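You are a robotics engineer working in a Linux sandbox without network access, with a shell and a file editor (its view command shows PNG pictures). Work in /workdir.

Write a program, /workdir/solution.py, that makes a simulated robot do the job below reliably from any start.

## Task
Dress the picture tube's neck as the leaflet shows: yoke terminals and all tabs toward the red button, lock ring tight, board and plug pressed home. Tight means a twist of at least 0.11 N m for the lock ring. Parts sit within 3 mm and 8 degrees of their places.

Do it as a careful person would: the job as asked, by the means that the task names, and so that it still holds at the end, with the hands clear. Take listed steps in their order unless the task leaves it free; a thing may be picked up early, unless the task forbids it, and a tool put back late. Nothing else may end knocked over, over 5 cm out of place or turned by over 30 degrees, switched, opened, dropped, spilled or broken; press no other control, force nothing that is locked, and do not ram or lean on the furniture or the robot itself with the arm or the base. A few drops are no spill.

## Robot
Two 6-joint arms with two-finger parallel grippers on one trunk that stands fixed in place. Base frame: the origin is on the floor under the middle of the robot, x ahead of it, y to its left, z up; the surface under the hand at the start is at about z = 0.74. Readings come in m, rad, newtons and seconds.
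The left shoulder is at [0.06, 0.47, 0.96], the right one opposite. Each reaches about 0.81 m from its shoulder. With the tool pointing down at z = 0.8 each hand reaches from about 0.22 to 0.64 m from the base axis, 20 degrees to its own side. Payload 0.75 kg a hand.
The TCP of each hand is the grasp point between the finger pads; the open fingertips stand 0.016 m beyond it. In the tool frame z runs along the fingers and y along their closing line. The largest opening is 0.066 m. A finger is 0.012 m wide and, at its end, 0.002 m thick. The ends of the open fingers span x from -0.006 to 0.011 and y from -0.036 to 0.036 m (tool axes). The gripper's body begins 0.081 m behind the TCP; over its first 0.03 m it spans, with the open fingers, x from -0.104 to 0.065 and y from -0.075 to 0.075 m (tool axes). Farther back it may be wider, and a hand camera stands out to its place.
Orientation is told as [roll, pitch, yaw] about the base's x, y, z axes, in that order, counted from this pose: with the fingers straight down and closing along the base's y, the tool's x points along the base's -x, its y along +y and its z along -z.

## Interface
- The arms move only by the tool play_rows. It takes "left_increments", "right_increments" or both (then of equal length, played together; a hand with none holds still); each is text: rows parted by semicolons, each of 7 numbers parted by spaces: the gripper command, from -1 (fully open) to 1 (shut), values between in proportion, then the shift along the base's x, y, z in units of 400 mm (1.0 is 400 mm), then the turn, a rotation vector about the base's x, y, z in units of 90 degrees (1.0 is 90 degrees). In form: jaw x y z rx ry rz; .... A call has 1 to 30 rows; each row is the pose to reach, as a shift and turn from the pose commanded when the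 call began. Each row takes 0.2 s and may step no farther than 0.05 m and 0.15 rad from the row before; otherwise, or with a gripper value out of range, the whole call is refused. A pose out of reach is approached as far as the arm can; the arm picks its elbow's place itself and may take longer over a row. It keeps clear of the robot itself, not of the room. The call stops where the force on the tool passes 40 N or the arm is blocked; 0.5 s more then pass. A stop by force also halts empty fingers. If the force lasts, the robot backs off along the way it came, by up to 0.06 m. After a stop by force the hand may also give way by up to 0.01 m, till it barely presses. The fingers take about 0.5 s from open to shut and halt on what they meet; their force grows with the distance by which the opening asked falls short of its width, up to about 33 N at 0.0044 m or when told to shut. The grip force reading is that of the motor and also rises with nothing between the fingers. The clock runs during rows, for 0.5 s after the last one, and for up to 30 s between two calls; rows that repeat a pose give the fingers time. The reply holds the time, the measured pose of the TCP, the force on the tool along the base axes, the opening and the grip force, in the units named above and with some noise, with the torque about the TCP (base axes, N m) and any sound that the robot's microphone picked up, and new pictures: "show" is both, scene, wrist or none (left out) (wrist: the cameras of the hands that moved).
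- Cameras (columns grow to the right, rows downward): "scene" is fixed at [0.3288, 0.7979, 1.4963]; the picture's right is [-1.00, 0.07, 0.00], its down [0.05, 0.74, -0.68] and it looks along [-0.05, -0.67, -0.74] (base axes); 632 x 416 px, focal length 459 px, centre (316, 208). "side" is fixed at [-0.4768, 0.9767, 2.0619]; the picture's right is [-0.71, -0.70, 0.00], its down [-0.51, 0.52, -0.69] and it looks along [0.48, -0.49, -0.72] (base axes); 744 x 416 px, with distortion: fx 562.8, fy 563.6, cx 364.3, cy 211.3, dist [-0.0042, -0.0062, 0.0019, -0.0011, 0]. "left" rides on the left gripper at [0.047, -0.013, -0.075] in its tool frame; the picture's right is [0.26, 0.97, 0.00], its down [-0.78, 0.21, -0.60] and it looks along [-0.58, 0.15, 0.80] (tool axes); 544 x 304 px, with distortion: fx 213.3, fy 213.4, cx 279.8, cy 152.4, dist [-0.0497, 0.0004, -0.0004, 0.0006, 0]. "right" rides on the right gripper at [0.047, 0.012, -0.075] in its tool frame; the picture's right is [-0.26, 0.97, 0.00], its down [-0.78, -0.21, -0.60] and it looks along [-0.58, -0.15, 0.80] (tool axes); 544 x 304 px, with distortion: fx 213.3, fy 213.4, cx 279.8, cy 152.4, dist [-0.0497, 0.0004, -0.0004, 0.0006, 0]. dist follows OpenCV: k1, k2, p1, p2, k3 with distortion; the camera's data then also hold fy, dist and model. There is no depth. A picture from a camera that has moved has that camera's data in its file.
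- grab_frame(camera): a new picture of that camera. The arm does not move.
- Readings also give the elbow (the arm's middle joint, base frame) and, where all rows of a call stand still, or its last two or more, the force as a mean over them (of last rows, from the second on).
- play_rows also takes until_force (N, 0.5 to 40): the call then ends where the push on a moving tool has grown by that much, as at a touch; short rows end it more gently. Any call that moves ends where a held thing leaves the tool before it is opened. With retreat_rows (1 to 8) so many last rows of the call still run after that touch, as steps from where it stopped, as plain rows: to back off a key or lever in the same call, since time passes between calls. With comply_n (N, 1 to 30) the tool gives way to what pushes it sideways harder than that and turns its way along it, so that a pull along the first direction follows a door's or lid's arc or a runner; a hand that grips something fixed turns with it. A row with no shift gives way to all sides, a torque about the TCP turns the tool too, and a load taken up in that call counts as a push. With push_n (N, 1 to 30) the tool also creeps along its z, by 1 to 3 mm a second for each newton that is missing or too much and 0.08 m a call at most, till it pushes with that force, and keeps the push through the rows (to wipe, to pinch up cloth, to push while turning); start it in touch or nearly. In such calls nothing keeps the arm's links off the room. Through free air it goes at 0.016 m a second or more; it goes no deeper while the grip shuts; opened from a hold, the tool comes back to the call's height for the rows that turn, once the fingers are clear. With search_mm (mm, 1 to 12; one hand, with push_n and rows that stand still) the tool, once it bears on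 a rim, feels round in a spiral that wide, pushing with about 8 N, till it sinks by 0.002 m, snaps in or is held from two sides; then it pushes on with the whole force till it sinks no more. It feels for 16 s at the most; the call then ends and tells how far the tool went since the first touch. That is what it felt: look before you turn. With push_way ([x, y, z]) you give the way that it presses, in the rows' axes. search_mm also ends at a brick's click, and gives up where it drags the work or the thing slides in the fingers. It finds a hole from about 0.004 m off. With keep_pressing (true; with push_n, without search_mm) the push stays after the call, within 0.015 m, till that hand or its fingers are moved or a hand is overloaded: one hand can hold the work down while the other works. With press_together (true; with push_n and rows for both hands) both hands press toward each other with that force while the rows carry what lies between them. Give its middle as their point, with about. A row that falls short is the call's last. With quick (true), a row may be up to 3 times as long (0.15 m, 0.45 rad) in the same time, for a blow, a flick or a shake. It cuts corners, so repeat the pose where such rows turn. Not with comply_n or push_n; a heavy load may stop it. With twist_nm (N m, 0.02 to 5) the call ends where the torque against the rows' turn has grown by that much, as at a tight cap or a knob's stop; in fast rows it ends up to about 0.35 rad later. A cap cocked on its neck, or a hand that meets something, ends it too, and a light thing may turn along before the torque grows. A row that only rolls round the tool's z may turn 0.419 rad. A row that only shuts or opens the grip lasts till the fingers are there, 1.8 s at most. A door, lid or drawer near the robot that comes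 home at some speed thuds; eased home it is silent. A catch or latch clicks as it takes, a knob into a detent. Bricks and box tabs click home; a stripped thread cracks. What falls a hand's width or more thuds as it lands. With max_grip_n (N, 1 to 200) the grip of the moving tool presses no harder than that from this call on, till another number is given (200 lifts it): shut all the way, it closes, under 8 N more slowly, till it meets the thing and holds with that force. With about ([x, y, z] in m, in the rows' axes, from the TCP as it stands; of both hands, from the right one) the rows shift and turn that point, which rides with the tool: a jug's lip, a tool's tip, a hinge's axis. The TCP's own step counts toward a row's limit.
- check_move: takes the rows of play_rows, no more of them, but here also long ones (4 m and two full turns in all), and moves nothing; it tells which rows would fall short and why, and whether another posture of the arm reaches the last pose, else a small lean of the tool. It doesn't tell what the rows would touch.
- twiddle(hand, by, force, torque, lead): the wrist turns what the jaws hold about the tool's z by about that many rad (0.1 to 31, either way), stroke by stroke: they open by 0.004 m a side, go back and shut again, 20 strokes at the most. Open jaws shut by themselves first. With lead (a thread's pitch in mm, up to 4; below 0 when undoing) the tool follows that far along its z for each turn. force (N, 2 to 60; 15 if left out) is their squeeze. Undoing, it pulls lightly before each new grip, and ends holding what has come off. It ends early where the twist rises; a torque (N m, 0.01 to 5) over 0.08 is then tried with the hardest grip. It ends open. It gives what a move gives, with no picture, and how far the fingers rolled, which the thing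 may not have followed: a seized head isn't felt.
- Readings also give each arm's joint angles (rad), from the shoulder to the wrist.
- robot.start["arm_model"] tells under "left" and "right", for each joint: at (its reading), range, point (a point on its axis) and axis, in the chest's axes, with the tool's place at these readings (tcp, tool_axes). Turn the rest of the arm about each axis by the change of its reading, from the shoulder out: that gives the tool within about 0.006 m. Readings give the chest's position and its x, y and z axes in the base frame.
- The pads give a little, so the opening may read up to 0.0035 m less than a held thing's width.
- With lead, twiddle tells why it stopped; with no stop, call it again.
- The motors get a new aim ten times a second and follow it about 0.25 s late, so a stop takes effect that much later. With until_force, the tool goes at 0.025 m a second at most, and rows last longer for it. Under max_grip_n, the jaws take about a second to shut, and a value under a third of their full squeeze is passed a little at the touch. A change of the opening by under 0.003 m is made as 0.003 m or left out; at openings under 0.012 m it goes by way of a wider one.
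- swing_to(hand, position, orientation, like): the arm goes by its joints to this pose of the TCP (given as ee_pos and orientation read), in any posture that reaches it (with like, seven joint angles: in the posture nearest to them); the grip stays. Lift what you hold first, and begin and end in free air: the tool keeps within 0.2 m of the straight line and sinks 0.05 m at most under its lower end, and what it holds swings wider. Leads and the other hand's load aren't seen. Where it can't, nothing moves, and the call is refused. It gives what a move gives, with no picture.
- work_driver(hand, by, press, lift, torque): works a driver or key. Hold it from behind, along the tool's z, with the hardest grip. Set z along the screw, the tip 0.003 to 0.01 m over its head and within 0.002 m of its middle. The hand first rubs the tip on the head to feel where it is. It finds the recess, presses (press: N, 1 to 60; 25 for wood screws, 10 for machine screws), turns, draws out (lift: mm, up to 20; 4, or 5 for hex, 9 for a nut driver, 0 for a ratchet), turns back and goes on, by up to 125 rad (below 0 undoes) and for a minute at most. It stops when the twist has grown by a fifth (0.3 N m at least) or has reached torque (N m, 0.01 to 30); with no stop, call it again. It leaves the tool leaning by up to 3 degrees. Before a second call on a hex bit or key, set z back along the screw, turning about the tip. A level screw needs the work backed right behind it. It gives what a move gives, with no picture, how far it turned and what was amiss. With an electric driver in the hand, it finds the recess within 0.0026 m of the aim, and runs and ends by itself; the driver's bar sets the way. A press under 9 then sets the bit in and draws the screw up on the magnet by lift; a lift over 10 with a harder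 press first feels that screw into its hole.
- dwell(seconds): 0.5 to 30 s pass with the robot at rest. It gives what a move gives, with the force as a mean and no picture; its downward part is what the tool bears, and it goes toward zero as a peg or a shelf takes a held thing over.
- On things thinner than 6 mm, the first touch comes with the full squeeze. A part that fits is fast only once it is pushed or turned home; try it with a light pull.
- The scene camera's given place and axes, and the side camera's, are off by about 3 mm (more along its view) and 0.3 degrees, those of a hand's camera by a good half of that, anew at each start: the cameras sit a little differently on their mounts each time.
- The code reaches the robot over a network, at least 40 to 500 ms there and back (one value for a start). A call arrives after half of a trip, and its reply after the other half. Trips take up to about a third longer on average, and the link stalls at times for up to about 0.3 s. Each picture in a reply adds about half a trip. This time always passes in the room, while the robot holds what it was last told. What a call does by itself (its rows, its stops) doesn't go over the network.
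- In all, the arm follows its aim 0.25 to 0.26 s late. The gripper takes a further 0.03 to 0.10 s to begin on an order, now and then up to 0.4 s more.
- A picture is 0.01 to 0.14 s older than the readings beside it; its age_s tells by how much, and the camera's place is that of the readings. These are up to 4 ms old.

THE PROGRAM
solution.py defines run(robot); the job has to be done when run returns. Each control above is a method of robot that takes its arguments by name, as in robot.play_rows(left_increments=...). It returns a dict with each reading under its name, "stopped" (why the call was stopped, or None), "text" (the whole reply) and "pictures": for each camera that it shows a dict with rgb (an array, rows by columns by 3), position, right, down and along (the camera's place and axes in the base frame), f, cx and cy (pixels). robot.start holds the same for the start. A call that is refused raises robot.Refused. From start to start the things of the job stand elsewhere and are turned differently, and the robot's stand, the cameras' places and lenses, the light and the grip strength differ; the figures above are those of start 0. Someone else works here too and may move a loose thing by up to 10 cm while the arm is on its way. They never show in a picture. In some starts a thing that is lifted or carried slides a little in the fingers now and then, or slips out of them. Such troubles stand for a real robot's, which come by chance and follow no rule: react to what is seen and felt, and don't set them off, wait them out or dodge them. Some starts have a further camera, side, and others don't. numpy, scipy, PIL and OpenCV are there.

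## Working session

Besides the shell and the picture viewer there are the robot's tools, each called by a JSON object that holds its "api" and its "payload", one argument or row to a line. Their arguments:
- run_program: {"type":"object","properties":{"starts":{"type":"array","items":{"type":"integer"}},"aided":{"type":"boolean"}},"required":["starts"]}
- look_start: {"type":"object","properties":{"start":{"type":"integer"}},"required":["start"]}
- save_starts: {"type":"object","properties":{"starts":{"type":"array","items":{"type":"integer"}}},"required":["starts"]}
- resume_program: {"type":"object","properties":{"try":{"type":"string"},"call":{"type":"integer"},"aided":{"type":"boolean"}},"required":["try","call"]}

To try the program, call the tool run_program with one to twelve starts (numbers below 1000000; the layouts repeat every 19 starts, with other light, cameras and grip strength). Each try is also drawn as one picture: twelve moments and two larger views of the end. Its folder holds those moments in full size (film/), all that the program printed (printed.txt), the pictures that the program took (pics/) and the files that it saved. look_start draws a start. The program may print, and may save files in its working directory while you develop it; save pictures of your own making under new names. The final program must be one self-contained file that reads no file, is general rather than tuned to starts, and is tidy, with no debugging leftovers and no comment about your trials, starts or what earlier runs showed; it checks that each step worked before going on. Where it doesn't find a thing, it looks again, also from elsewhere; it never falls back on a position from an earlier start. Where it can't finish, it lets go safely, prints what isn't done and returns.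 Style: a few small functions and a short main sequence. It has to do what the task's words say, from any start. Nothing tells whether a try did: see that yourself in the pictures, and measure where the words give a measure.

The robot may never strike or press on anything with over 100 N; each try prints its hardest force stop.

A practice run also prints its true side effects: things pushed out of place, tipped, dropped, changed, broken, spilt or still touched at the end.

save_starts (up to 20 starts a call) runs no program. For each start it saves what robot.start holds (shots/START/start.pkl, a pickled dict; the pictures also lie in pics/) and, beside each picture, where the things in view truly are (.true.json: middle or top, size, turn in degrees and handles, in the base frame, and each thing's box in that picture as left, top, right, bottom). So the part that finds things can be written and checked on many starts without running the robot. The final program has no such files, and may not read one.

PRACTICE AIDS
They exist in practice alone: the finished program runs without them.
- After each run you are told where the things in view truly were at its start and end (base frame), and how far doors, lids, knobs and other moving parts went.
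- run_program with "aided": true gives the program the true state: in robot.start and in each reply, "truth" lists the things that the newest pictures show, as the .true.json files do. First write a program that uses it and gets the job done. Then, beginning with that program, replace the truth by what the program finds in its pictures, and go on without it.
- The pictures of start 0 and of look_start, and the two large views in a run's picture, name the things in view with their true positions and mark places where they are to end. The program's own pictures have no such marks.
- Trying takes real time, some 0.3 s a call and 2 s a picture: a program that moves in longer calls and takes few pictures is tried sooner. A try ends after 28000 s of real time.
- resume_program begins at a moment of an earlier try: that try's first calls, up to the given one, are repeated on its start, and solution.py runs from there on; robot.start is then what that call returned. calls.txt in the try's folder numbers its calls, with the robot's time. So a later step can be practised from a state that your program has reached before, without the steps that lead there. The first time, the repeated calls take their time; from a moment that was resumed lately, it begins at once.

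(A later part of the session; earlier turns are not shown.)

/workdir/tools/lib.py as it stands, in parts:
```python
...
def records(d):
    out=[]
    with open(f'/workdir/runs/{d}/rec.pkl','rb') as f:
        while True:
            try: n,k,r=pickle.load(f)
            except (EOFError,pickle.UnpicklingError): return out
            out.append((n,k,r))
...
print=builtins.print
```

{"api": "run_program", "payload": {
  "starts": [253,227,254,255,256,257,258,259,260,261,262,263],
  "aided": true
}}

```text
start 253: the program ran to its end; ended at 2120 s after 963 calls; force stops 0; side effects: none; picture: runs/065_start253/film.png
truly, at the start (base frame, m): rubber cushion middle [0.285, 0.16, 0.759], turned -90.0 degrees; deflection yoke middle [0.446, 0.374, 0.789], turned 120.0 degrees; magnet ring middle [0.365, -0.31, 0.758], turned -90.0 degrees; magnet ring middle [0.29, 0.24, 0.758], turned 90.0 degrees; spacer ring middle [0.37, 0.315, 0.757], turned -90.0 degrees; magnet ring middle [0.28, -0.235, 0.758], turned -90.0 degrees; magnet ring middle [0.28, 0.315, 0.758], turned -90.0 degrees; spacer ring middle [0.285, -0.16, 0.757], turned -90.0 degrees; magnet ring middle [0.29, -0.31, 0.758], turned 90.0 degrees; magnet ring middle [0.365, -0.235, 0.758], turned -90.0 degrees; lock ring middle [0.253, -0.019, 0.754], turned -53.0 degrees; neck board middle [0.458, -0.21, 0.76], turned 41.0 degrees; spark gap plug middle [0.423, -0.344, 0.754], turned -179.0 degrees; picture tube middle [0.375, 0.0, 0.841], turned -90.0 degrees; tube job board middle [0.44, 0.0, 0.752], turned -90.0 degrees; tube leaflet middle [0.601, 0.0, 0.881], turned -90.0 degrees
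truly, at the end (base frame, m): rubber cushion middle [0.376, -0.001, 0.821], turned -144.0 degrees; deflection yoke middle [0.373, -0.001, 0.867], turned -88.0 degrees; magnet ring middle [0.37, 0.0, 0.868], turned -91.0 degrees; magnet ring middle [0.37, 0.0, 0.864], turned -91.0 degrees; spacer ring middle [0.376, 0.0, 0.882], turned 30.0 degrees; magnet ring middle [0.37, 0.0, 0.875], turned -89.0 degrees; magnet ring middle [0.371, -0.001, 0.879], turned -90.0 degrees; spacer ring middle [0.375, 0.0, 0.871], turned 91.0 degrees; magnet ring middle [0.371, 0.0, 0.886], turned -90.0 degrees; magnet ring middle [0.37, 0.0, 0.89], turned -91.0 degrees; lock ring middle [0.375, -0.001, 0.898], turned 51.0 degrees; neck board middle [0.375, 0.0, 0.935], turned -90.0 degrees; spark gap plug middle [0.375, 0.0, 0.951], turned 90.0 degrees; pocket torch middle [0.285, -0.685, 0.787], turned -86.0 degrees; valve carton middle [0.215, -0.685, 0.778], turned -86.0 degrees
Setback: the cushion has slipped out of the fingers.
Setback: the cushion has slipped out of the fingers.
Setback: the cushion has slipped out of the fingers.
The neck is dressed.
end cpu 389 clock 1472 calls 963 wall 2362

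start 227: the program ran to its end; ended at 1685 s after 816 calls; force stops 0; side effects: none; picture: runs/065_start227/film.png
truly, at the start (base frame, m): rubber cushion middle [0.285, 0.16, 0.759], turned -90.0 degrees; deflection yoke middle [0.402, 0.201, 0.791], turned 54.0 degrees; magnet ring middle [0.365, -0.31, 0.758], turned -90.0 degrees; magnet ring middle [0.29, 0.24, 0.758], turned 90.0 degrees; spacer ring middle [0.37, 0.315, 0.757], turned -90.0 degrees; magnet ring middle [0.28, -0.235, 0.758], turned -90.0 degrees; magnet ring middle [0.28, 0.315, 0.758], turned -90.0 degrees; spacer ring middle [0.285, -0.16, 0.757], turned -90.0 degrees; magnet ring middle [0.29, -0.31, 0.758], turned 90.0 degrees; magnet ring middle [0.365, -0.235, 0.758], turned -90.0 degrees; lock ring middle [0.393, -0.163, 0.754], turned 165.0 degrees; neck board middle [0.455, -0.18, 0.76], turned -90.0 degrees; spark gap plug middle [0.268, -0.285, 0.758], turned -156.0 degrees; picture tube middle [0.375, 0.0, 0.841], turned -90.0 degrees; tube job board middle [0.44, 0.0, 0.752], turned -90.0 degrees; tube leaflet middle [0.601, 0.0, 0.881], turned -90.0 degrees
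truly, at the end (base frame, m): rubber cushion middle [0.374, 0.0, 0.821], turned 101.0 degrees; deflection yoke middle [0.372, 0.0, 0.867], turned -89.0 degrees; magnet ring middle [0.369, 0.0, 0.864], turned -89.0 degrees; magnet ring middle [0.37, 0.0, 0.868], turned -89.0 degrees; spacer ring middle [0.375, 0.001, 0.882], turned 179.0 degrees; magnet ring middle [0.369, 0.001, 0.879], turned -91.0 degrees; magnet ring middle [0.369, 0.001, 0.875], turned -91.0 degrees; spacer ring middle [0.375, 0.0, 0.871], turned 134.0 degrees; magnet ring middle [0.37, 0.001, 0.89], turned -91.0 degrees; magnet ring middle [0.37, 0.0, 0.886], turned -91.0 degrees; lock ring middle [0.375, 0.0, 0.898], turned 180.0 degrees; neck board middle [0.375, 0.0, 0.935], turned -91.0 degrees; spark gap plug middle [0.375, 0.0, 0.951], turned 89.0 degrees; pocket torch middle [0.285, -0.685, 0.787], turned -86.0 degrees; valve carton middle [0.215, -0.685, 0.778], turned -86.0 degrees
The neck is dressed.
end cpu 290 clock 837 calls 816 wall 2010

start 254: the program ran to its end; ended at 1489 s after 782 calls; force stops 0; side effects: none; picture: runs/065_start254/film.png
truly, at the start (base frame, m): rubber cushion middle [0.285, 0.31, 0.759], turned -90.0 degrees; deflection yoke middle [0.446, 0.496, 0.791], turned 65.0 degrees; magnet ring middle [0.365, -0.16, 0.758], turned -90.0 degrees; magnet ring middle [0.29, 0.39, 0.758], turned 90.0 degrees; spacer ring middle [0.37, 0.465, 0.757], turned -90.0 degrees; magnet ring middle [0.28, -0.085, 0.758], turned -90.0 degrees; magnet ring middle [0.28, 0.465, 0.758], turned -90.0 degrees; spacer ring middle [0.285, -0.01, 0.757], turned -90.0 degrees; magnet ring middle [0.29, -0.16, 0.758], turned 90.0 degrees; magnet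 ring middle [0.365, -0.085, 0.758], turned -90.0 degrees; lock ring middle [0.347, -0.008, 0.754], turned -111.0 degrees; neck board middle [0.427, 0.007, 0.76], turned -47.0 degrees; spark gap plug middle [0.51, -0.155, 0.754], turned 178.0 degrees; picture tube middle [0.375, 0.15, 0.841], turned -90.0 degrees; tube job board middle [0.44, 0.15, 0.752], turned -90.0 degrees; tube leaflet middle [0.601, 0.15, 0.881], turned -90.0 degrees
truly, at the end (base frame, m): rubber cushion middle [0.375, 0.15, 0.821], turned -45.0 degrees; deflection yoke middle [0.372, 0.15, 0.867], turned -89.0 degrees; magnet ring middle [0.369, 0.15, 0.868], turned -89.0 degrees; magnet ring middle [0.369, 0.15, 0.864], turned -89.0 degrees; spacer ring middle [0.374, 0.15, 0.871], turned 91.0 degrees; magnet ring middle [0.369, 0.15, 0.879], turned -89.0 degrees; magnet ring middle [0.369, 0.15, 0.875], turned -89.0 degrees; spacer ring middle [0.374, 0.15, 0.882], turned 91.0 degrees; magnet ring middle [0.368, 0.149, 0.89], turned -89.0 degrees; magnet ring middle [0.369, 0.149, 0.886], turned -90.0 degrees; lock ring middle [0.374, 0.15, 0.898], turned 59.0 degrees; neck board middle [0.375, 0.15, 0.935], turned -89.0 degrees; spark gap plug middle [0.375, 0.15, 0.951], turned 91.0 degrees; pocket torch middle [0.285, -0.535, 0.787], turned -86.0 degrees; valve carton middle [0.215, -0.535, 0.778], turned -86.0 degrees; screen cloth middle [0.493, -0.636, 0.76], its own corners [[0.377, -0.591, 0.741], [0.424, -0.71, 0.741], [0.558, -0.653, 0.741], [0.504, -0.535, 0.741]], 20% lying open
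Setback: the cushion has slipped out of the fingers.
The neck is dressed.
end cpu 294 clock 1488 calls 782 wall 1997

start 255: the program ran to its end; ended at 2042 s after 916 calls; force stops 0; side effects: none; picture: runs/065_start255/film.png
truly, at the start (base frame, m): rubber cushion middle [0.285, 0.16, 0.759], turned -90.0 degrees; deflection yoke middle [0.384, 0.19, 0.791], turned -45.0 degrees; magnet ring middle [0.365, -0.31, 0.758], turned -90.0 degrees; magnet ring middle [0.29, 0.24, 0.758], turned 90.0 degrees; spacer ring middle [0.37, 0.315, 0.757], turned -90.0 degrees; magnet ring middle [0.28, -0.235, 0.758], turned -90.0 degrees; magnet ring middle [0.28, 0.315, 0.758], turned -90.0 degrees; spacer ring middle [0.285, -0.16, 0.757], turned -90.0 degrees; magnet ring middle [0.29, -0.31, 0.758], turned 90.0 degrees; magnet ring middle [0.365, -0.235, 0.758], turned -90.0 degrees; lock ring middle [0.37, -0.16, 0.754], turned -90.0 degrees; neck board middle [0.455, -0.18, 0.76], turned -90.0 degrees; spark gap plug middle [0.404, -0.335, 0.754], turned 92.0 degrees; picture tube middle [0.375, 0.0, 0.841], turned -90.0 degrees; tube job board middle [0.44, 0.0, 0.752], turned -90.0 degrees; tube leaflet middle [0.601, 0.0, 0.881], turned -90.0 degrees
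truly, at the end (base frame, m): rubber cushion middle [0.374, 0.001, 0.821], turned -12.0 degrees; deflection yoke middle [0.373, 0.002, 0.867], turned -122.0 degrees; magnet ring middle [0.371, 0.004, 0.868], turned -122.0 degrees; magnet ring middle [0.372, 0.003, 0.864], turned -122.0 degrees; spacer ring middle [0.376, 0.0, 0.882], turned -177.0 degrees; magnet ring middle [0.371, 0.004, 0.875], turned -124.0 degrees; magnet ring middle [0.371, 0.004, 0.879], turned -124.0 degrees; spacer ring middle [0.376, 0.001, 0.871], turned 57.0 degrees; magnet ring middle [0.37, 0.001, 0.886], turned -84.0 degrees; magnet ring middle [0.37, -0.002, 0.89], turned -67.0 degrees; lock ring middle [0.375, 0.001, 0.898], turned -95.0 degrees; neck board middle [0.375, 0.0, 0.935], turned -90.0 degrees; spark gap plug middle [0.375, 0.001, 0.951], turned 90.0 degrees; pocket torch middle [0.285, -0.685, 0.787], turned -86.0 degrees; valve carton middle [0.215, -0.685, 0.778], turned -86.0 degrees
Setback: the cushion has slipped out of the fingers.
Setback: the right arm does not get to its place.
The neck is dressed.
end cpu 275 clock 1830 calls 916 wall 2149

start 256: the program ran to its end; ended at 1403 s after 760 calls; force stops 0; side effects: none; picture: runs/065_start256/film.png
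truly, at the start (base frame, m): rubber cushion middle [0.285, 0.16, 0.759], turned -90.0 degrees; deflection yoke middle [0.369, 0.166, 0.791], turned 81.0 degrees; magnet ring middle [0.365, -0.31, 0.758], turned -90.0 degrees; magnet ring middle [0.29, 0.24, 0.758], turned 90.0 degrees; spacer ring middle [0.37, 0.315, 0.757], turned -90.0 degrees; magnet ring middle [0.28, -0.235, 0.758], turned -90.0 degrees; magnet ring middle [0.28, 0.315, 0.758], turned -90.0 degrees; spacer ring middle [0.285, -0.16, 0.757], turned -90.0 degrees; magnet ring middle [0.29, -0.31, 0.758], turned 90.0 degrees; magnet ring middle [0.365, -0.235, 0.758], turned -90.0 degrees; lock ring middle [0.257, -0.051, 0.754], turned -167.0 degrees; neck board middle [0.454, -0.212, 0.76], turned 73.0 degrees; spark gap plug middle [0.331, -0.366, 0.751], turned 0.0 degrees; picture tube middle [0.375, 0.0, 0.841], turned -90.0 degrees; tube job board middle [0.44, 0.0, 0.752], turned -90.0 degrees; tube leaflet middle [0.601, 0.0, 0.881], turned -90.0 degrees
truly, at the end (base frame, m): rubber cushion middle [0.376, 0.001, 0.821], turned -154.0 degrees; deflection yoke middle [0.373, 0.0, 0.867], turned -88.0 degrees; magnet ring middle [0.37, 0.0, 0.864], turned -88.0 degrees; magnet ring middle [0.37, 0.001, 0.868], turned -88.0 degrees; spacer ring middle [0.376, 0.0, 0.882], turned -179.0 degrees; magnet ring middle [0.37, 0.001, 0.875], turned -88.0 degrees; magnet ring middle [0.37, 0.0, 0.879], turned -89.0 degrees; spacer ring middle [0.375, 0.0, 0.871], turned 92.0 degrees; magnet ring middle [0.37, 0.001, 0.89], turned -89.0 degrees; magnet ring middle [0.37, 0.001, 0.886], turned -89.0 degrees; lock ring middle [0.375, 0.0, 0.898], turned 43.0 degrees; neck board middle [0.375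, 0.0, 0.935], turned -90.0 degrees; spark gap plug middle [0.375, 0.0, 0.951], turned 90.0 degrees; pocket torch middle [0.285, -0.685, 0.787], turned -86.0 degrees; valve carton middle [0.215, -0.685, 0.778], turned -86.0 degrees
The neck is dressed.
end cpu 249 clock 695 calls 760 wall 1855

start 257: the program ran to its end; ended at 1571 s after 778 calls; force stops 0; side effects: none; picture: runs/065_start257/film.png
truly, at the start (base frame, m): rubber cushion middle [0.285, 0.16, 0.759], turned -90.0 degrees; deflection yoke middle [0.375, 0.221, 0.791], turned 67.0 degrees; magnet ring middle [0.365, -0.31, 0.758], turned -90.0 degrees; magnet ring middle [0.29, 0.24, 0.758], turned 90.0 degrees; spacer ring middle [0.37, 0.315, 0.757], turned -90.0 degrees; magnet ring middle [0.28, -0.235, 0.758], turned -90.0 degrees; magnet ring middle [0.28, 0.315, 0.758], turned -90.0 degrees; spacer ring middle [0.285, -0.16, 0.757], turned -90.0 degrees; magnet ring middle [0.29, -0.31, 0.758], turned 90.0 degrees; magnet ring middle [0.365, -0.235, 0.758], turned -90.0 degrees; lock ring middle [0.261, -0.033, 0.754], turned 171.0 degrees; neck board middle [0.455, -0.18, 0.76], turned -90.0 degrees; spark gap plug middle [0.247, -0.367, 0.752], turned 42.0 degrees; picture tube middle [0.375, 0.0, 0.841], turned -90.0 degrees; tube job board middle [0.44, 0.0, 0.752], turned -90.0 degrees; tube leaflet middle [0.601, 0.0, 0.881], turned -90.0 degrees
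truly, at the end (base frame, m): rubber cushion middle [0.376, -0.001, 0.821], turned 29.0 degrees; deflection yoke middle [0.372, -0.001, 0.867], turned -89.0 degrees; magnet ring middle [0.37, 0.0, 0.864], turned -89.0 degrees; magnet ring middle [0.37, 0.0, 0.868], turned -89.0 degrees; spacer ring middle [0.375, 0.0, 0.882], turned -179.0 degrees; magnet ring middle [0.37, 0.0, 0.875], turned -89.0 degrees; magnet ring middle [0.37, -0.001, 0.879], turned -89.0 degrees; spacer ring middle [0.375, 0.0, 0.871], turned 91.0 degrees; magnet ring middle [0.37, -0.001, 0.886], turned -90.0 degrees; magnet ring middle [0.37, 0.0, 0.89], turned -90.0 degrees; lock ring middle [0.375, -0.001, 0.898], turned 124.0 degrees; neck board middle [0.375, 0.0, 0.935], turned -90.0 degrees; spark gap plug middle [0.375, 0.0, 0.952], turned 90.0 degrees; pocket torch middle [0.285, -0.685, 0.787], turned -86.0 degrees; valve carton middle [0.215, -0.685, 0.778], turned -86.0 degrees
The neck is dressed.
end cpu 248 clock 738 calls 778 wall 1974

start 258: the program ran to its end; ended at 1697 s after 878 calls; force stops 0; side effects: none; picture: runs/065_start258/film.png
truly, at the start (base frame, m): rubber cushion middle [0.235, 0.21, 0.759], turned -90.0 degrees; deflection yoke middle [0.337, 0.293, 0.791], turned -121.0 degrees; magnet ring middle [0.315, -0.26, 0.758], turned -90.0 degrees; magnet ring middle [0.24, 0.29, 0.758], turned 90.0 degrees; spacer ring middle [0.32, 0.365, 0.757], turned -90.0 degrees; magnet ring middle [0.23, -0.185, 0.758], turned -90.0 degrees; magnet ring middle [0.23, 0.365, 0.758], turned -90.0 degrees; spacer ring middle [0.235, -0.11, 0.757], turned -90.0 degrees; magnet ring middle [0.24, -0.26, 0.758], turned 90.0 degrees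; magnet ring middle [0.315, -0.185, 0.758], turned -90.0 degrees; lock ring middle [0.311, -0.086, 0.754], turned 165.0 degrees; neck board middle [0.405, -0.13, 0.76], turned -90.0 degrees; spark gap plug middle [0.28, -0.29, 0.754], turned 40.0 degrees; picture tube middle [0.325, 0.05, 0.841], turned -90.0 degrees; tube job board middle [0.39, 0.05, 0.752], turned -90.0 degrees; tube leaflet middle [0.551, 0.05, 0.881], turned -90.0 degrees
truly, at the end (base frame, m): rubber cushion middle [0.324, 0.049, 0.821], turned 89.0 degrees; deflection yoke middle [0.322, 0.05, 0.867], turned -88.0 degrees; magnet ring middle [0.319, 0.05, 0.868], turned -87.0 degrees; magnet ring middle [0.319, 0.05, 0.864], turned -88.0 degrees; spacer ring middle [0.325, 0.049, 0.871], turned 93.0 degrees; magnet ring middle [0.319, 0.049, 0.879], turned -88.0 degrees; magnet ring middle [0.319, 0.049, 0.875], turned -87.0 degrees; spacer ring middle [0.325, 0.05, 0.882], turned 137.0 degrees; magnet ring middle [0.319, 0.049, 0.89], turned -89.0 degrees; magnet ring middle [0.319, 0.05, 0.886], turned -89.0 degrees; lock ring middle [0.325, 0.05, 0.898], turned 143.0 degrees; neck board middle [0.325, 0.05, 0.935], turned -90.0 degrees; spark gap plug middle [0.325, 0.05, 0.952], turned 90.0 degrees; pocket torch middle [0.235, -0.635, 0.787], turned -86.0 degrees; valve carton middle [0.165, -0.635, 0.778], turned -86.0 degrees; screen cloth middle [0.443, -0.736, 0.76], its own corners [[0.327, -0.691, 0.741], [0.374, -0.81, 0.741], [0.508, -0.753, 0.741], [0.454, -0.635, 0.741]], 20% lying open
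Setback: the cushion is not seen to sit right.
The neck is dressed.
end cpu 358 clock 1496 calls 878 wall 2232

start 259: the program ran to its end; ended at 2069 s after 865 calls; force stops 0; side effects: none; picture: runs/065_start259/film.png
truly, at the start (base frame, m): rubber cushion middle [0.285, 0.06, 0.759], turned -90.0 degrees; deflection yoke middle [0.424, 0.104, 0.791], turned -83.0 degrees; magnet ring middle [0.365, -0.41, 0.758], turned -90.0 degrees; magnet ring middle [0.29, 0.14, 0.758], turned 90.0 degrees; spacer ring middle [0.37, 0.215, 0.757], turned -90.0 degrees; magnet ring middle [0.28, -0.335, 0.758], turned -90.0 degrees; magnet ring middle [0.28, 0.215, 0.758], turned -90.0 degrees; spacer ring middle [0.285, -0.26, 0.757], turned -90.0 degrees; magnet ring middle [0.29, -0.41, 0.758], turned 90.0 degrees; magnet ring middle [0.365, -0.335, 0.758], turned -90.0 degrees; lock ring middle [0.346, -0.238, 0.754], turned 103.0 degrees; neck board middle [0.432, -0.3, 0.76], turned 95.0 degrees; spark gap plug middle [0.25, -0.363, 0.754], turned -85.0 degrees; picture tube middle [0.375, -0.1, 0.841], turned -90.0 degrees; tube job board middle [0.44, -0.1, 0.752], turned -90.0 degrees; tube leaflet middle [0.601, -0.1, 0.881], turned -90.0 degrees
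truly, at the end (base frame, m): rubber cushion middle [0.375, -0.1, 0.821], turned 40.0 degrees; deflection yoke middle [0.373, -0.101, 0.867], turned -89.0 degrees; magnet ring middle [0.37, -0.101, 0.864], turned -89.0 degrees; magnet ring middle [0.371, -0.101, 0.868], turned -88.0 degrees; spacer ring middle [0.375, -0.1, 0.882], turned -163.0 degrees; magnet ring middle [0.369, -0.101, 0.875], turned -90.0 degrees; magnet ring middle [0.37, -0.101, 0.879], turned -90.0 degrees; spacer ring middle [0.376, -0.101, 0.871], turned 91.0 degrees; magnet ring middle [0.37, -0.1, 0.886], turned -89.0 degrees; magnet ring middle [0.37, -0.1, 0.89], turned -90.0 degrees; lock ring middle [0.375, -0.1, 0.898], turned -93.0 degrees; neck board middle [0.375, -0.1, 0.935], turned -90.0 degrees; spark gap plug middle [0.375, -0.1, 0.953], turned 90.0 degrees; pocket torch middle [0.285, -0.785, 0.787], turned -86.0 degrees; valve carton middle [0.215, -0.785, 0.778], turned -86.0 degrees
Setback: the cushion has slipped out of the fingers.
Setback: the cushion is not seen to sit right.
Setback: the yellow ring has slipped out of the fingers.
The neck is dressed.
end cpu 440 clock 1348 calls 865 wall 2416

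start 260: the program ran to its end; ended at 1432 s after 777 calls; force stops 0; side effects: none; picture: runs/065_start260/film.png
truly, at the start (base frame, m): rubber cushion middle [0.285, 0.16, 0.759], turned -90.0 degrees; deflection yoke middle [0.443, 0.318, 0.791], turned -173.0 degrees; magnet ring middle [0.365, -0.31, 0.758], turned -90.0 degrees; magnet ring middle [0.29, 0.24, 0.758], turned 90.0 degrees; spacer ring middle [0.37, 0.315, 0.757], turned -90.0 degrees; magnet ring middle [0.28, -0.235, 0.758], turned -90.0 degrees; magnet ring middle [0.28, 0.315, 0.758], turned -90.0 degrees; spacer ring middle [0.285, -0.16, 0.757], turned -90.0 degrees; magnet ring middle [0.29, -0.31, 0.758], turned 90.0 degrees; magnet ring middle [0.365, -0.235, 0.758], turned -90.0 degrees; lock ring middle [0.254, -0.098, 0.754], turned 118.0 degrees; neck board middle [0.438, -0.168, 0.76], turned 153.0 degrees; spark gap plug middle [0.475, -0.359, 0.754], turned -176.0 degrees; picture tube middle [0.375, 0.0, 0.841], turned -90.0 degrees; tube job board middle [0.44, 0.0, 0.752], turned -90.0 degrees; tube leaflet middle [0.601, 0.0, 0.881], turned -90.0 degrees
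truly, at the end (base frame, m): rubber cushion middle [0.376, 0.0, 0.821], turned -43.0 degrees; deflection yoke middle [0.373, -0.001, 0.867], turned -88.0 degrees; magnet ring middle [0.371, 0.0, 0.868], turned -90.0 degrees; magnet ring middle [0.37, 0.0, 0.864], turned -88.0 degrees; spacer ring middle [0.375, 0.0, 0.882], turned 102.0 degrees; magnet ring middle [0.371, 0.0, 0.875], turned -89.0 degrees; magnet ring middle [0.371, 0.0, 0.879], turned -89.0 degrees; spacer ring middle [0.376, -0.001, 0.871], turned 108.0 degrees; magnet ring middle [0.37, 0.0, 0.886], turned -89.0 degrees; magnet ring middle [0.37, 0.0, 0.89], turned -89.0 degrees; lock ring middle [0.375, 0.0, 0.898], turned -74.0 degrees; neck board middle [0.375, 0.0, 0.935], turned -90.0 degrees; spark gap plug middle [0.375, 0.0, 0.952], turned 90.0 degrees; pocket torch middle [0.285, -0.685, 0.787], turned -86.0 degrees; valve carton middle [0.215, -0.685, 0.778], turned -86.0 degrees
The neck is dressed.
end cpu 236 clock 718 calls 777 wall 1856

start 261: the program ran to its end; ended at 1889 s after 954 calls; force stops 0; side effects: none; picture: runs/065_start261/film.png
truly, at the start (base frame, m): rubber cushion middle [0.335, 0.31, 0.759], turned -90.0 degrees; deflection yoke middle [0.433, 0.378, 0.791], turned 81.0 degrees; magnet ring middle [0.415, -0.16, 0.758], turned -90.0 degrees; magnet ring middle [0.34, 0.39, 0.758], turned 90.0 degrees; spacer ring middle [0.42, 0.465, 0.757], turned -90.0 degrees; magnet ring middle [0.33, -0.085, 0.758], turned -90.0 degrees; magnet ring middle [0.33, 0.465, 0.758], turned -90.0 degrees; spacer ring middle [0.335, -0.01, 0.757], turned -90.0 degrees; magnet ring middle [0.34, -0.16, 0.758], turned 90.0 degrees; magnet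 ring middle [0.415, -0.085, 0.758], turned -90.0 degrees; lock ring middle [0.561, -0.096, 0.754], turned 6.0 degrees; neck board middle [0.464, 0.003, 0.76], turned -169.0 degrees; spark gap plug middle [0.378, -0.221, 0.75], turned -138.0 degrees; picture tube middle [0.425, 0.15, 0.841], turned -90.0 degrees; tube job board middle [0.49, 0.15, 0.752], turned -90.0 degrees; tube leaflet middle [0.651, 0.15, 0.881], turned -90.0 degrees
truly, at the end (base frame, m): rubber cushion middle [0.426, 0.149, 0.821], turned 133.0 degrees; deflection yoke middle [0.422, 0.15, 0.867], turned -93.0 degrees; magnet ring middle [0.42, 0.15, 0.868], turned -93.0 degrees; magnet ring middle [0.419, 0.15, 0.864], turned -93.0 degrees; spacer ring middle [0.424, 0.15, 0.882], turned 86.0 degrees; magnet ring middle [0.419, 0.15, 0.879], turned -93.0 degrees; magnet ring middle [0.419, 0.15, 0.875], turned -94.0 degrees; spacer ring middle [0.425, 0.149, 0.871], turned 87.0 degrees; magnet ring middle [0.419, 0.15, 0.89], turned -95.0 degrees; magnet ring middle [0.419, 0.15, 0.886], turned -94.0 degrees; lock ring middle [0.424, 0.15, 0.898], turned -55.0 degrees; neck board middle [0.425, 0.15, 0.935], turned -90.0 degrees; spark gap plug middle [0.425, 0.149, 0.951], turned 90.0 degrees; pocket torch middle [0.335, -0.535, 0.787], turned -86.0 degrees; valve carton middle [0.265, -0.535, 0.778], turned -86.0 degrees
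Setback: the blue ring is not seen to sit right.
The neck is dressed.
end cpu 375 clock 1888 calls 954 wall 2210

start 262: the program ran to its end; ended at 1856 s after 1003 calls; force stops 0; side effects: none; picture: runs/065_start262/film.png
truly, at the start (base frame, m): rubber cushion middle [0.335, 0.26, 0.759], turned -90.0 degrees; deflection yoke middle [0.495, 0.428, 0.791], turned 145.0 degrees; magnet ring middle [0.415, -0.21, 0.758], turned -90.0 degrees; magnet ring middle [0.34, 0.34, 0.758], turned 90.0 degrees; spacer ring middle [0.42, 0.415, 0.757], turned -90.0 degrees; magnet ring middle [0.33, -0.135, 0.758], turned -90.0 degrees; magnet ring middle [0.33, 0.415, 0.758], turned -90.0 degrees; spacer ring middle [0.335, -0.06, 0.757], turned -90.0 degrees; magnet ring middle [0.34, -0.21, 0.758], turned 90.0 degrees; magnet ring middle [0.415, -0.135, 0.758], turned -90.0 degrees; lock ring middle [0.42, -0.06, 0.754], turned -90.0 degrees; neck board middle [0.505, -0.08, 0.76], turned -90.0 degrees; spark gap plug middle [0.498, -0.247, 0.754], turned -120.0 degrees; picture tube middle [0.425, 0.1, 0.841], turned -90.0 degrees; tube job board middle [0.49, 0.1, 0.752], turned -90.0 degrees; tube leaflet middle [0.651, 0.1, 0.881], turned -90.0 degrees
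truly, at the end (base frame, m): rubber cushion middle [0.423, 0.101, 0.821], turned 86.0 degrees; deflection yoke middle [0.419, 0.102, 0.867], turned -87.0 degrees; magnet ring middle [0.416, 0.102, 0.868], turned -85.0 degrees; magnet ring middle [0.416, 0.102, 0.864], turned -88.0 degrees; spacer ring middle [0.422, 0.102, 0.871], turned 94.0 degrees; magnet ring middle [0.416, 0.102, 0.879], turned -88.0 degrees; magnet ring middle [0.416, 0.102, 0.875], turned -87.0 degrees; spacer ring middle [0.421, 0.102, 0.882], turned 141.0 degrees; magnet ring middle [0.417, 0.101, 0.886], turned -88.0 degrees; magnet ring middle [0.417, 0.101, 0.89], turned -88.0 degrees; lock ring middle [0.421, 0.102, 0.898], turned -171.0 degrees; neck board middle [0.422, 0.102, 0.935], turned -89.0 degrees; spark gap plug middle [0.422, 0.102, 0.951], turned 91.0 degrees; pocket torch middle [0.335, -0.585, 0.787], turned -86.0 degrees; valve carton middle [0.265, -0.585, 0.778], turned -86.0 degrees
Setback: the board does not go on.
The neck is dressed.
end cpu 326 clock 1755 calls 1003 wall 2292

start 263: the program ran to its end; ended at 1330 s after 722 calls; force stops 0; side effects: none; picture: runs/065_start263/film.png
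truly, at the start (base frame, m): rubber cushion middle [0.285, 0.16, 0.759], turned -90.0 degrees; deflection yoke middle [0.442, 0.26, 0.791], turned -11.0 degrees; magnet ring middle [0.365, -0.31, 0.758], turned -90.0 degrees; magnet ring middle [0.29, 0.24, 0.758], turned 90.0 degrees; spacer ring middle [0.37, 0.315, 0.757], turned -90.0 degrees; magnet ring middle [0.28, -0.235, 0.758], turned -90.0 degrees; magnet ring middle [0.28, 0.315, 0.758], turned -90.0 degrees; spacer ring middle [0.285, -0.16, 0.757], turned -90.0 degrees; magnet ring middle [0.29, -0.31, 0.758], turned 90.0 degrees; magnet ring middle [0.365, -0.235, 0.758], turned -90.0 degrees; lock ring middle [0.37, -0.16, 0.754], turned -90.0 degrees; neck board middle [0.459, -0.202, 0.76], turned 158.0 degrees; spark gap plug middle [0.34, -0.38, 0.746], turned -165.0 degrees; picture tube middle [0.375, 0.0, 0.841], turned -90.0 degrees; tube job board middle [0.44, 0.0, 0.752], turned -90.0 degrees; tube leaflet middle [0.601, 0.0, 0.881], turned -90.0 degrees
truly, at the end (base frame, m): rubber cushion middle [0.377, 0.0, 0.821], turned -46.0 degrees; deflection yoke middle [0.373, -0.001, 0.867], turned -92.0 degrees; magnet ring middle [0.37, 0.0, 0.864], turned -91.0 degrees; magnet ring middle [0.371, -0.001, 0.868], turned -91.0 degrees; spacer ring middle [0.376, -0.001, 0.882], turned 27.0 degrees; magnet ring middle [0.37, 0.0, 0.875], turned -91.0 degrees; magnet ring middle [0.37, 0.0, 0.879], turned -93.0 degrees; magnet ring middle [0.37, 0.0, 0.89], turned -94.0 degrees; magnet ring middle [0.37, 0.0, 0.886], turned -93.0 degrees; lock ring middle [0.375, -0.001, 0.898], turned -79.0 degrees; neck board middle [0.375, 0.0, 0.935], turned -90.0 degrees; spark gap plug middle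 [0.375, 0.0, 0.951], turned 90.0 degrees; pocket torch middle [0.285, -0.685, 0.787], turned -86.0 degrees; valve carton middle [0.215, -0.685, 0.778], turned -86.0 degrees
The neck is dressed.
end cpu 234 clock 711 calls 722 wall 1816
```

```bash
cd /workdir; awk '/checkpoint .* lock ring/,/checkpoint .* board/' runs/065_start255/log.txt | cut -c1-230; echo ------; awk '/checkpoint .* board/,0' runs/065_start259/log.txt | cut -c1-200
```

```text
== checkpoint 468 lock ring cpu 195
lock ring right cost 0.00 lean 8 True [ 0.87  0.57  1.8  -0.23  0.66  1.22] cpu 195 1086.6
   mark [ 0.14 -0.08 -0.13 -0.27 -0.38 -0.  ] True 0.84
   mark [ 0.07  0.05  0.06  0.01 -0.02 -0.  ] True 0.76
   width 0.0408 0.041 33.2 [ 1.13 -0.3   0.25  0.01  0.14 -0.06]
   grip [1.] 1 1.0 [ 0.13  0.33 -1.11 -0.15  0.81  0.07] 0.0408
   grip [0.79 0.79] 2 0.79 [ 0. -0. -0.  0. -0. -0.] 0.0408
   miss [-0.81 -0.12 -1.65 -0.06  0.31 -0.13] shift [-0.21 -0.6   0.28]
   grip [0.78 0.77] 2 0.77 [ 0. -0. -0.  0. -0. -0.] 0.0408
   miss [-0.08 -0.22  0.74 -0.05 -0.08 -0.09] shift [-0.3  -0.54  0.1 ]
   miss [ 0.23 -0.73  0.65  0.09  0.1  -0.43] shift [-0.04 -0.39  0.27]
   entered [ 0.09  0.86 -9.23  0.54  0.08 -0.94] share 0.9 tipped 0.9 [3.1, 5.6, -0.7]
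   down [-0.23  0.26  0.62  0.01 -0.18 -0.03] -1.5 [-0.7, -0.8, -3.0]
   seated [-0.52 -0.04 -2.48] tilt 1.5 spin 0.0 [0.53]
   stroke 166 True rolled 166 [-2.0, -4.4, 10.9] [0.24, 0.03, 0.11] 0.0396 tip 895.3 [('defl', [0.372, -0.001, 0.867], -90.0, 0), ('lock', [0.375, -0.001, 0.903], 150.0, 0)]
   stroke 166 True rolled 166 [-5.4, -7.7, 8.4] [0.37, -0.12, 0.06] 0.0408 tip 896.5 [('defl', [0.372, -0.001, 0.867], -90.0, 0), ('lock', [0.375, -0.001, 0.902], -16.0, 0)]
   stroke 166 True rolled 166 [-0.9, -2.6, 11.9] [0.14, 0.0, 0.12] 0.0396 tip 895.3 [('defl', [0.372, 0.0, 0.867], -91.0, 0), ('lock', [0.375, 0.0, 0.901], 179.0, 0)]
   stroke 166 True rolled 166 [4.8, 8.9, 16.7] [-0.26, 0.16, 0.1] 0.0403 tip 897.3 [('defl', [0.372, 0.0, 0.867], -91.0, 0), ('lock', [0.375, 0.0, 0.9], 12.0, 0)]
   stroke 166 True rolled 166 [4.7, 7.3, 17.4] [-0.08, 0.24, 0.07] 0.0398 tip 896.2 [('defl', [0.372, 0.0, 0.867], -91.0, 0), ('lock', [0.375, 0.0, 0.899], -152.0, 0)]
Setback: the right arm does not get to its place.
   stroke 166 True rolled 166 [1.5, 1.8, 11.9] [0.08, 0.06, 0.13] 0.0408 tip 896.5 [('defl', [0.372, 0.0, 0.867], -92.0, 0), ('lock', [0.375, 0.0, 0.898], 43.0, 0)]
  [657] STOP play_rows stopped in row 17 (right hand): the torque grew by the amount asked; the commanded pose is now the measured one
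   stroke 166 False rolled 105 [-8.0, -13.1, -5.4] [0.2, -0.04, -0.05] 0.0396 tip 897.4 [('defl', [0.372, -0.001, 0.867], -91.0, 0), ('lock', [0.375, -0.001, 0.898], -59.0, 0)]
   stroke 7 True rolled 6 [-5.6, -8.5, 12.4] [0.06, 0.07, 0.27] 0.0396 tip 897.8 [('defl', [0.372, 0.0, 0.867], -93.0, 0), ('lock', [0.374, 0.0, 0.898], -65.0, 0)]
   stroke 7 True rolled 6 [-3.0, -7.1, 9.6] [0.11, 0.03, 0.29] 0.0396 tip 896.3 [('defl', [0.372, 0.0, 0.867], -95.0, 0), ('lock', [0.374, 0.0, 0.898], -68.0, 0)]
   tabs 0 1.0 25.0
   tight 0.16265106326229795 -21.578962087851423 [ -21.69  -21.85  -22.96  -22.1   -20.33  -20.2  -126.97  -22.65  -22.25  135.  ] [17, 1, 2, 0, 0, 0, 0, 0, 0, 0, 0, 2] [('defl', [0.372, 0.0, 0.867], -95.0, 0)]
   stroke 24 True rolled 23 [-6.3, -11.2, 0.4] [0.17, 0.07, 0.16] 0.0408 tip 898.1 [('defl', [0.372, 0.001, 0.867], -118.0, 0), ('lock', [0.374, 0.0, 0.898], -92.0, 0)]
   tabs 0 1.0 3.0
   tight -0.3022050727023995 20.215648944826523 [ 20.02  19.94  18.84  19.69  21.46  21.6  -85.17  19.14  19.54 134.98] [17, 1, 2, 0, 0, 0, 0, 0, 0, 0, 0, 3] [('defl', [0.372, 0.001, 0.867], -118.0, 0)]
   stroke -25 True rolled -25 [6.8, 10.8, 7.7] [-0.19, 0.04, -0.21] 0.0408 tip 899.0 [('defl', [0.373, -0.001, 0.867], -94.0, 0), ('lock', [0.375, -0.001, 0.898], -67.0, 0)]
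   tabs 0 1.0 23.0
   tight -0.2563899922689572 -26.10818284055081 [ -21.97  -29.14  -30.25  -29.39  -27.62  -27.49 -134.26  -29.94  -29.54  134.99] [17, 1, 1, 0, 0, 0, 0, 0, 0, 0, 0, 4] [('defl', [0.373, -0.001, 0.867], -94.0, 0)]
   stroke 28 True rolled 28 [-2.4, -4.5, 1.7] [0.12, -0.06, 0.23] 0.0408 tip 899.1 [('defl', [0.372, 0.001, 0.867], -122.0, 0), ('lock', [0.374, 0.0, 0.898], -95.0, 0)]
   tabs 0 1.0 -4.0
   tight -0.41435065179218356 1.2424591995452041 [   5.39   -1.79   -2.9    -2.04   -0.27   -0.14 -106.91   -2.59   -2.19  135.14] [17, 1, 2, 0, 0, 0, 0, 0, 0, 0, 0, 6] [('defl', [0.373, 0.002, 0.867], -122.0, 0)]
== checkpoint 820 board cpu 238
------
== checkpoint 772 board cpu 395
   pads [np.float64(1.5), np.float64(-0.56)]
   examined board [ 446.62 -292.89  748.49] slant 0 [np.float64(0.79), np.float64(0.75), np.float64(0.83)]
board right cost 0.00 lean 8 True [ 0.46  0.57  1.79 -0.13  0.87  2.03] cpu 421 1859.6
   mark [ 0.06  0.03 -0.01  0.09 -0.05  0.07] True 0.87
   mark [ 0.05 -0.03 -0.4  -0.01 -0.05  0.13] True 0.85
   width 0.0447 0.046 33.1 [-0.01  0.43  0.58 -0.03 -0.07  0.08]
   grip [0.78] 1 0.78 [ 0.42 -0.08 -0.67  0.5  -0.41 -0.32] 0.0447
   grip [0.76] 1 0.76 [ 0.55 -0.12 -0.67  0.06 -0.31  0.14] 0.0447
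   miss [ 0.45 -1.02  1.18 -0.32 -0.12 -0.21] shift [ 0.36 -0.98 -0.14]
   miss [-0.88 -0.94  0.28 -0.09  0.04 -0.21] shift [ 0.2  -0.91 -0.34]
   miss [ 1.31  1.52 -0.95  0.25 -0.29 -0.19] shift [ 0.51 -0.98 -0.09]
   miss [-0.59 -0.6  -0.09 -0.12  0.12  0.06] shift [ 0.14 -1.14 -0.21]
   entered [ 0.24 -1.27 -6.75 -0.15  0.04  0.05] share 0.69 tipped 0.1 [4.5, 5.3, 1.4]
   down [ 0.12 -0.17  0.27 -0.31  0.27  0.04] -2.7 [1.4, 2.5, -1.6]
   press 8 [1.7, 2.0, 10.5] [-0.43 -0.49 -1.21] False
   press 12 [2.6, 1.3, 13.2] [-0.16 -0.2  -1.17] False
   press 16 [-1.1, -0.7, 15.0] [-0.37 -0.17 -1.74] False
  [814] text: heard: snap
   press 20 [1.3, -0.7, 15.8] [-0.24 -0.04 -2.22] True
== checkpoint 820 plug cpu 427
plug right cost 1.56 lean 98 False [0.44 0.22 2.49 0.12 0.58 0.26] cpu 427 1961.7
   mark [ 0.04  0.01 -0.09 -0.08  1.15  1.12] True 0.9
   mark [-0.07  0.03 -0.2   0.03  0.05 -0.  ] True 0.68
   width 0.0187 0.02 33.5 [-0.02  0.34  0.3  -0.04  0.15 -0.31]
   grip [0.68 0.41 0.   0.87] 4 0.87 [-2.11 -0.38  4.89 -0.06 -0.16  0.06] 0.0187
REFUSED swing_to it found no way there; nothing moved
   grip [0.34 0.   0.38 0.41 0.33] 5 0.38 [-3.35  0.46  0.84 -0.05  0.14 -0.07] 0.0187
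   miss [ 0.79 -1.67 -2.64  0.18 -0.31 -0.05] shift [-0.4   0.19  0.09]
   grip [0.39 0.34 0.   0.32 0.27] 5 0.39 [-0.19  1.11  0.65  0.    0.08 -0.5 ] 0.0187
   miss [-0.1  -0.34 -0.07 -0.64 -0.03  0.04] shift [-0.63 -0.08  0.18]
   miss [ 0.14  0.66 -0.09  0.1   0.02  0.04] shift [-0.38  0.06  0.06]
   touch (2, 0, 26, 0, 1)
   work 4 [-1.9, 2.4, 3.6] [-1.38  0.3  -3.4 ] False (0, 1, 22, 0, 0)
   work 8 [-0.8, 2.7, 6.5] [-1.29 -0.03 -3.12] False (0, 1, 22, 0, 1)
   work 12 [-1.1, 1.6, 8.2] [-1.45 -0.09 -5.1 ] False (0, 0, 21, 0, 0)
  [853] text: heard: snap
   work 16 [-0.4, 4.1, 10.1] [-1.4  -0.82 -8.09] True (0, 0, 18, 0, 0)
   entered [ -1.79  -1.19 -10.36  -0.25  -0.22  -0.22] share 0.52 tipped 0.2 [1.3, 6.1, -2.2]
The neck is dressed.
end cpu 440 clock 1348 calls 865 wall 2416
```

```bash
cd /workdir/tools; cat > mg.py <<'EOF'
from lib import *
run,a,b=sys.argv[1],int(sys.argv[2]),int(sys.argv[3])
last=None
for i,(n,k,r) in enumerate(records(run)):
    if i<a or i>b or isinstance(r,str) or 'truth' not in r: continue
    t=sorted([(round(x['centre'][2]*1e3),x['name'][:4],round(x['yaw'])) for x in r['truth'] if x['name'][:4] in('magn','defl','lock') and x['centre'][2]>.85])
    key=[(z,y) for z,nm,y in t if nm!='lock']
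    if last is None or len(key)!=len(last) or any(abs(y-y2)>1 for (z,y),(z2,y2) in zip(key,last)):
        if len(key)>3: print(i,n,' '.join(f'{nm[0]}{z}:{y}' for z,nm,y in t), r.get('right_gripper_width'), r.get('right_ee_pos'), r.get('right_force'))
        last=key
EOF
python mg.py 065_start255 440 830 | cut -c1-200
```

```text
440 play_rows m864:-91 d867:-91 m868:-90 m875:-92 m879:-92 m886:-90 0.0434 [0.3681, -0.2229, 0.7692] [-1.1, -0.1, -0.5]
443 swing_to m864:-91 d867:-91 m868:-90 m875:-92 m879:-92 m886:-90 m1030:-98 0.0434 [0.4385, -0.0447, 1.0424] [-8.5, -12.4, -5.1]
444 swing_to m864:-91 d867:-91 m868:-90 m875:-92 m879:-92 m886:-90 m951:-89 0.0434 [0.3682, 0.0183, 0.9604] [0.5, 2.1, 2.8]
565 play_rows m864:-91 d867:-91 m868:-91 m875:-92 m879:-92 m885:-90 m889:-91 l901:179 0.0396 [0.3702, 0.0127, 0.9095] [-0.9, -2.6, 11.9]
603 play_rows m864:-91 d867:-91 m868:-91 m875:-93 m879:-93 m886:-52 m890:-35 l899:-151 0.054 [0.3719, 0.0123, 0.9042] [6.4, 11.0, 0.3]
669 play_rows m864:-93 d867:-93 m868:-93 m875:-95 m879:-95 m886:-55 m890:-38 l898:-65 0.0396 [0.3726, 0.0132, 0.9121] [-5.6, -8.5, 12.4]
681 play_rows m864:-95 d867:-95 m868:-95 m875:-97 m879:-98 m886:-58 m890:-41 l898:-68 0.0396 [0.3717, 0.0124, 0.9108] [-3.0, -7.1, 9.6]
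721 play_rows m864:-118 d867:-118 m868:-118 m875:-120 m879:-121 m886:-81 m890:-64 l898:-92 0.0408 [0.3719, 0.0131, 0.9123] [-6.3, -11.2, 0.4]
760 play_rows m864:-94 d867:-94 m868:-94 m875:-96 m879:-97 m886:-57 m890:-40 l898:-67 0.0408 [0.3726, 0.0127, 0.9124] [6.8, 10.8, 7.7]
801 play_rows m864:-122 d867:-122 m868:-122 m875:-124 m879:-124 m886:-84 m890:-67 l898:-95 0.0408 [0.3718, 0.0125, 0.9122] [-2.4, -4.5, 1.7]
```

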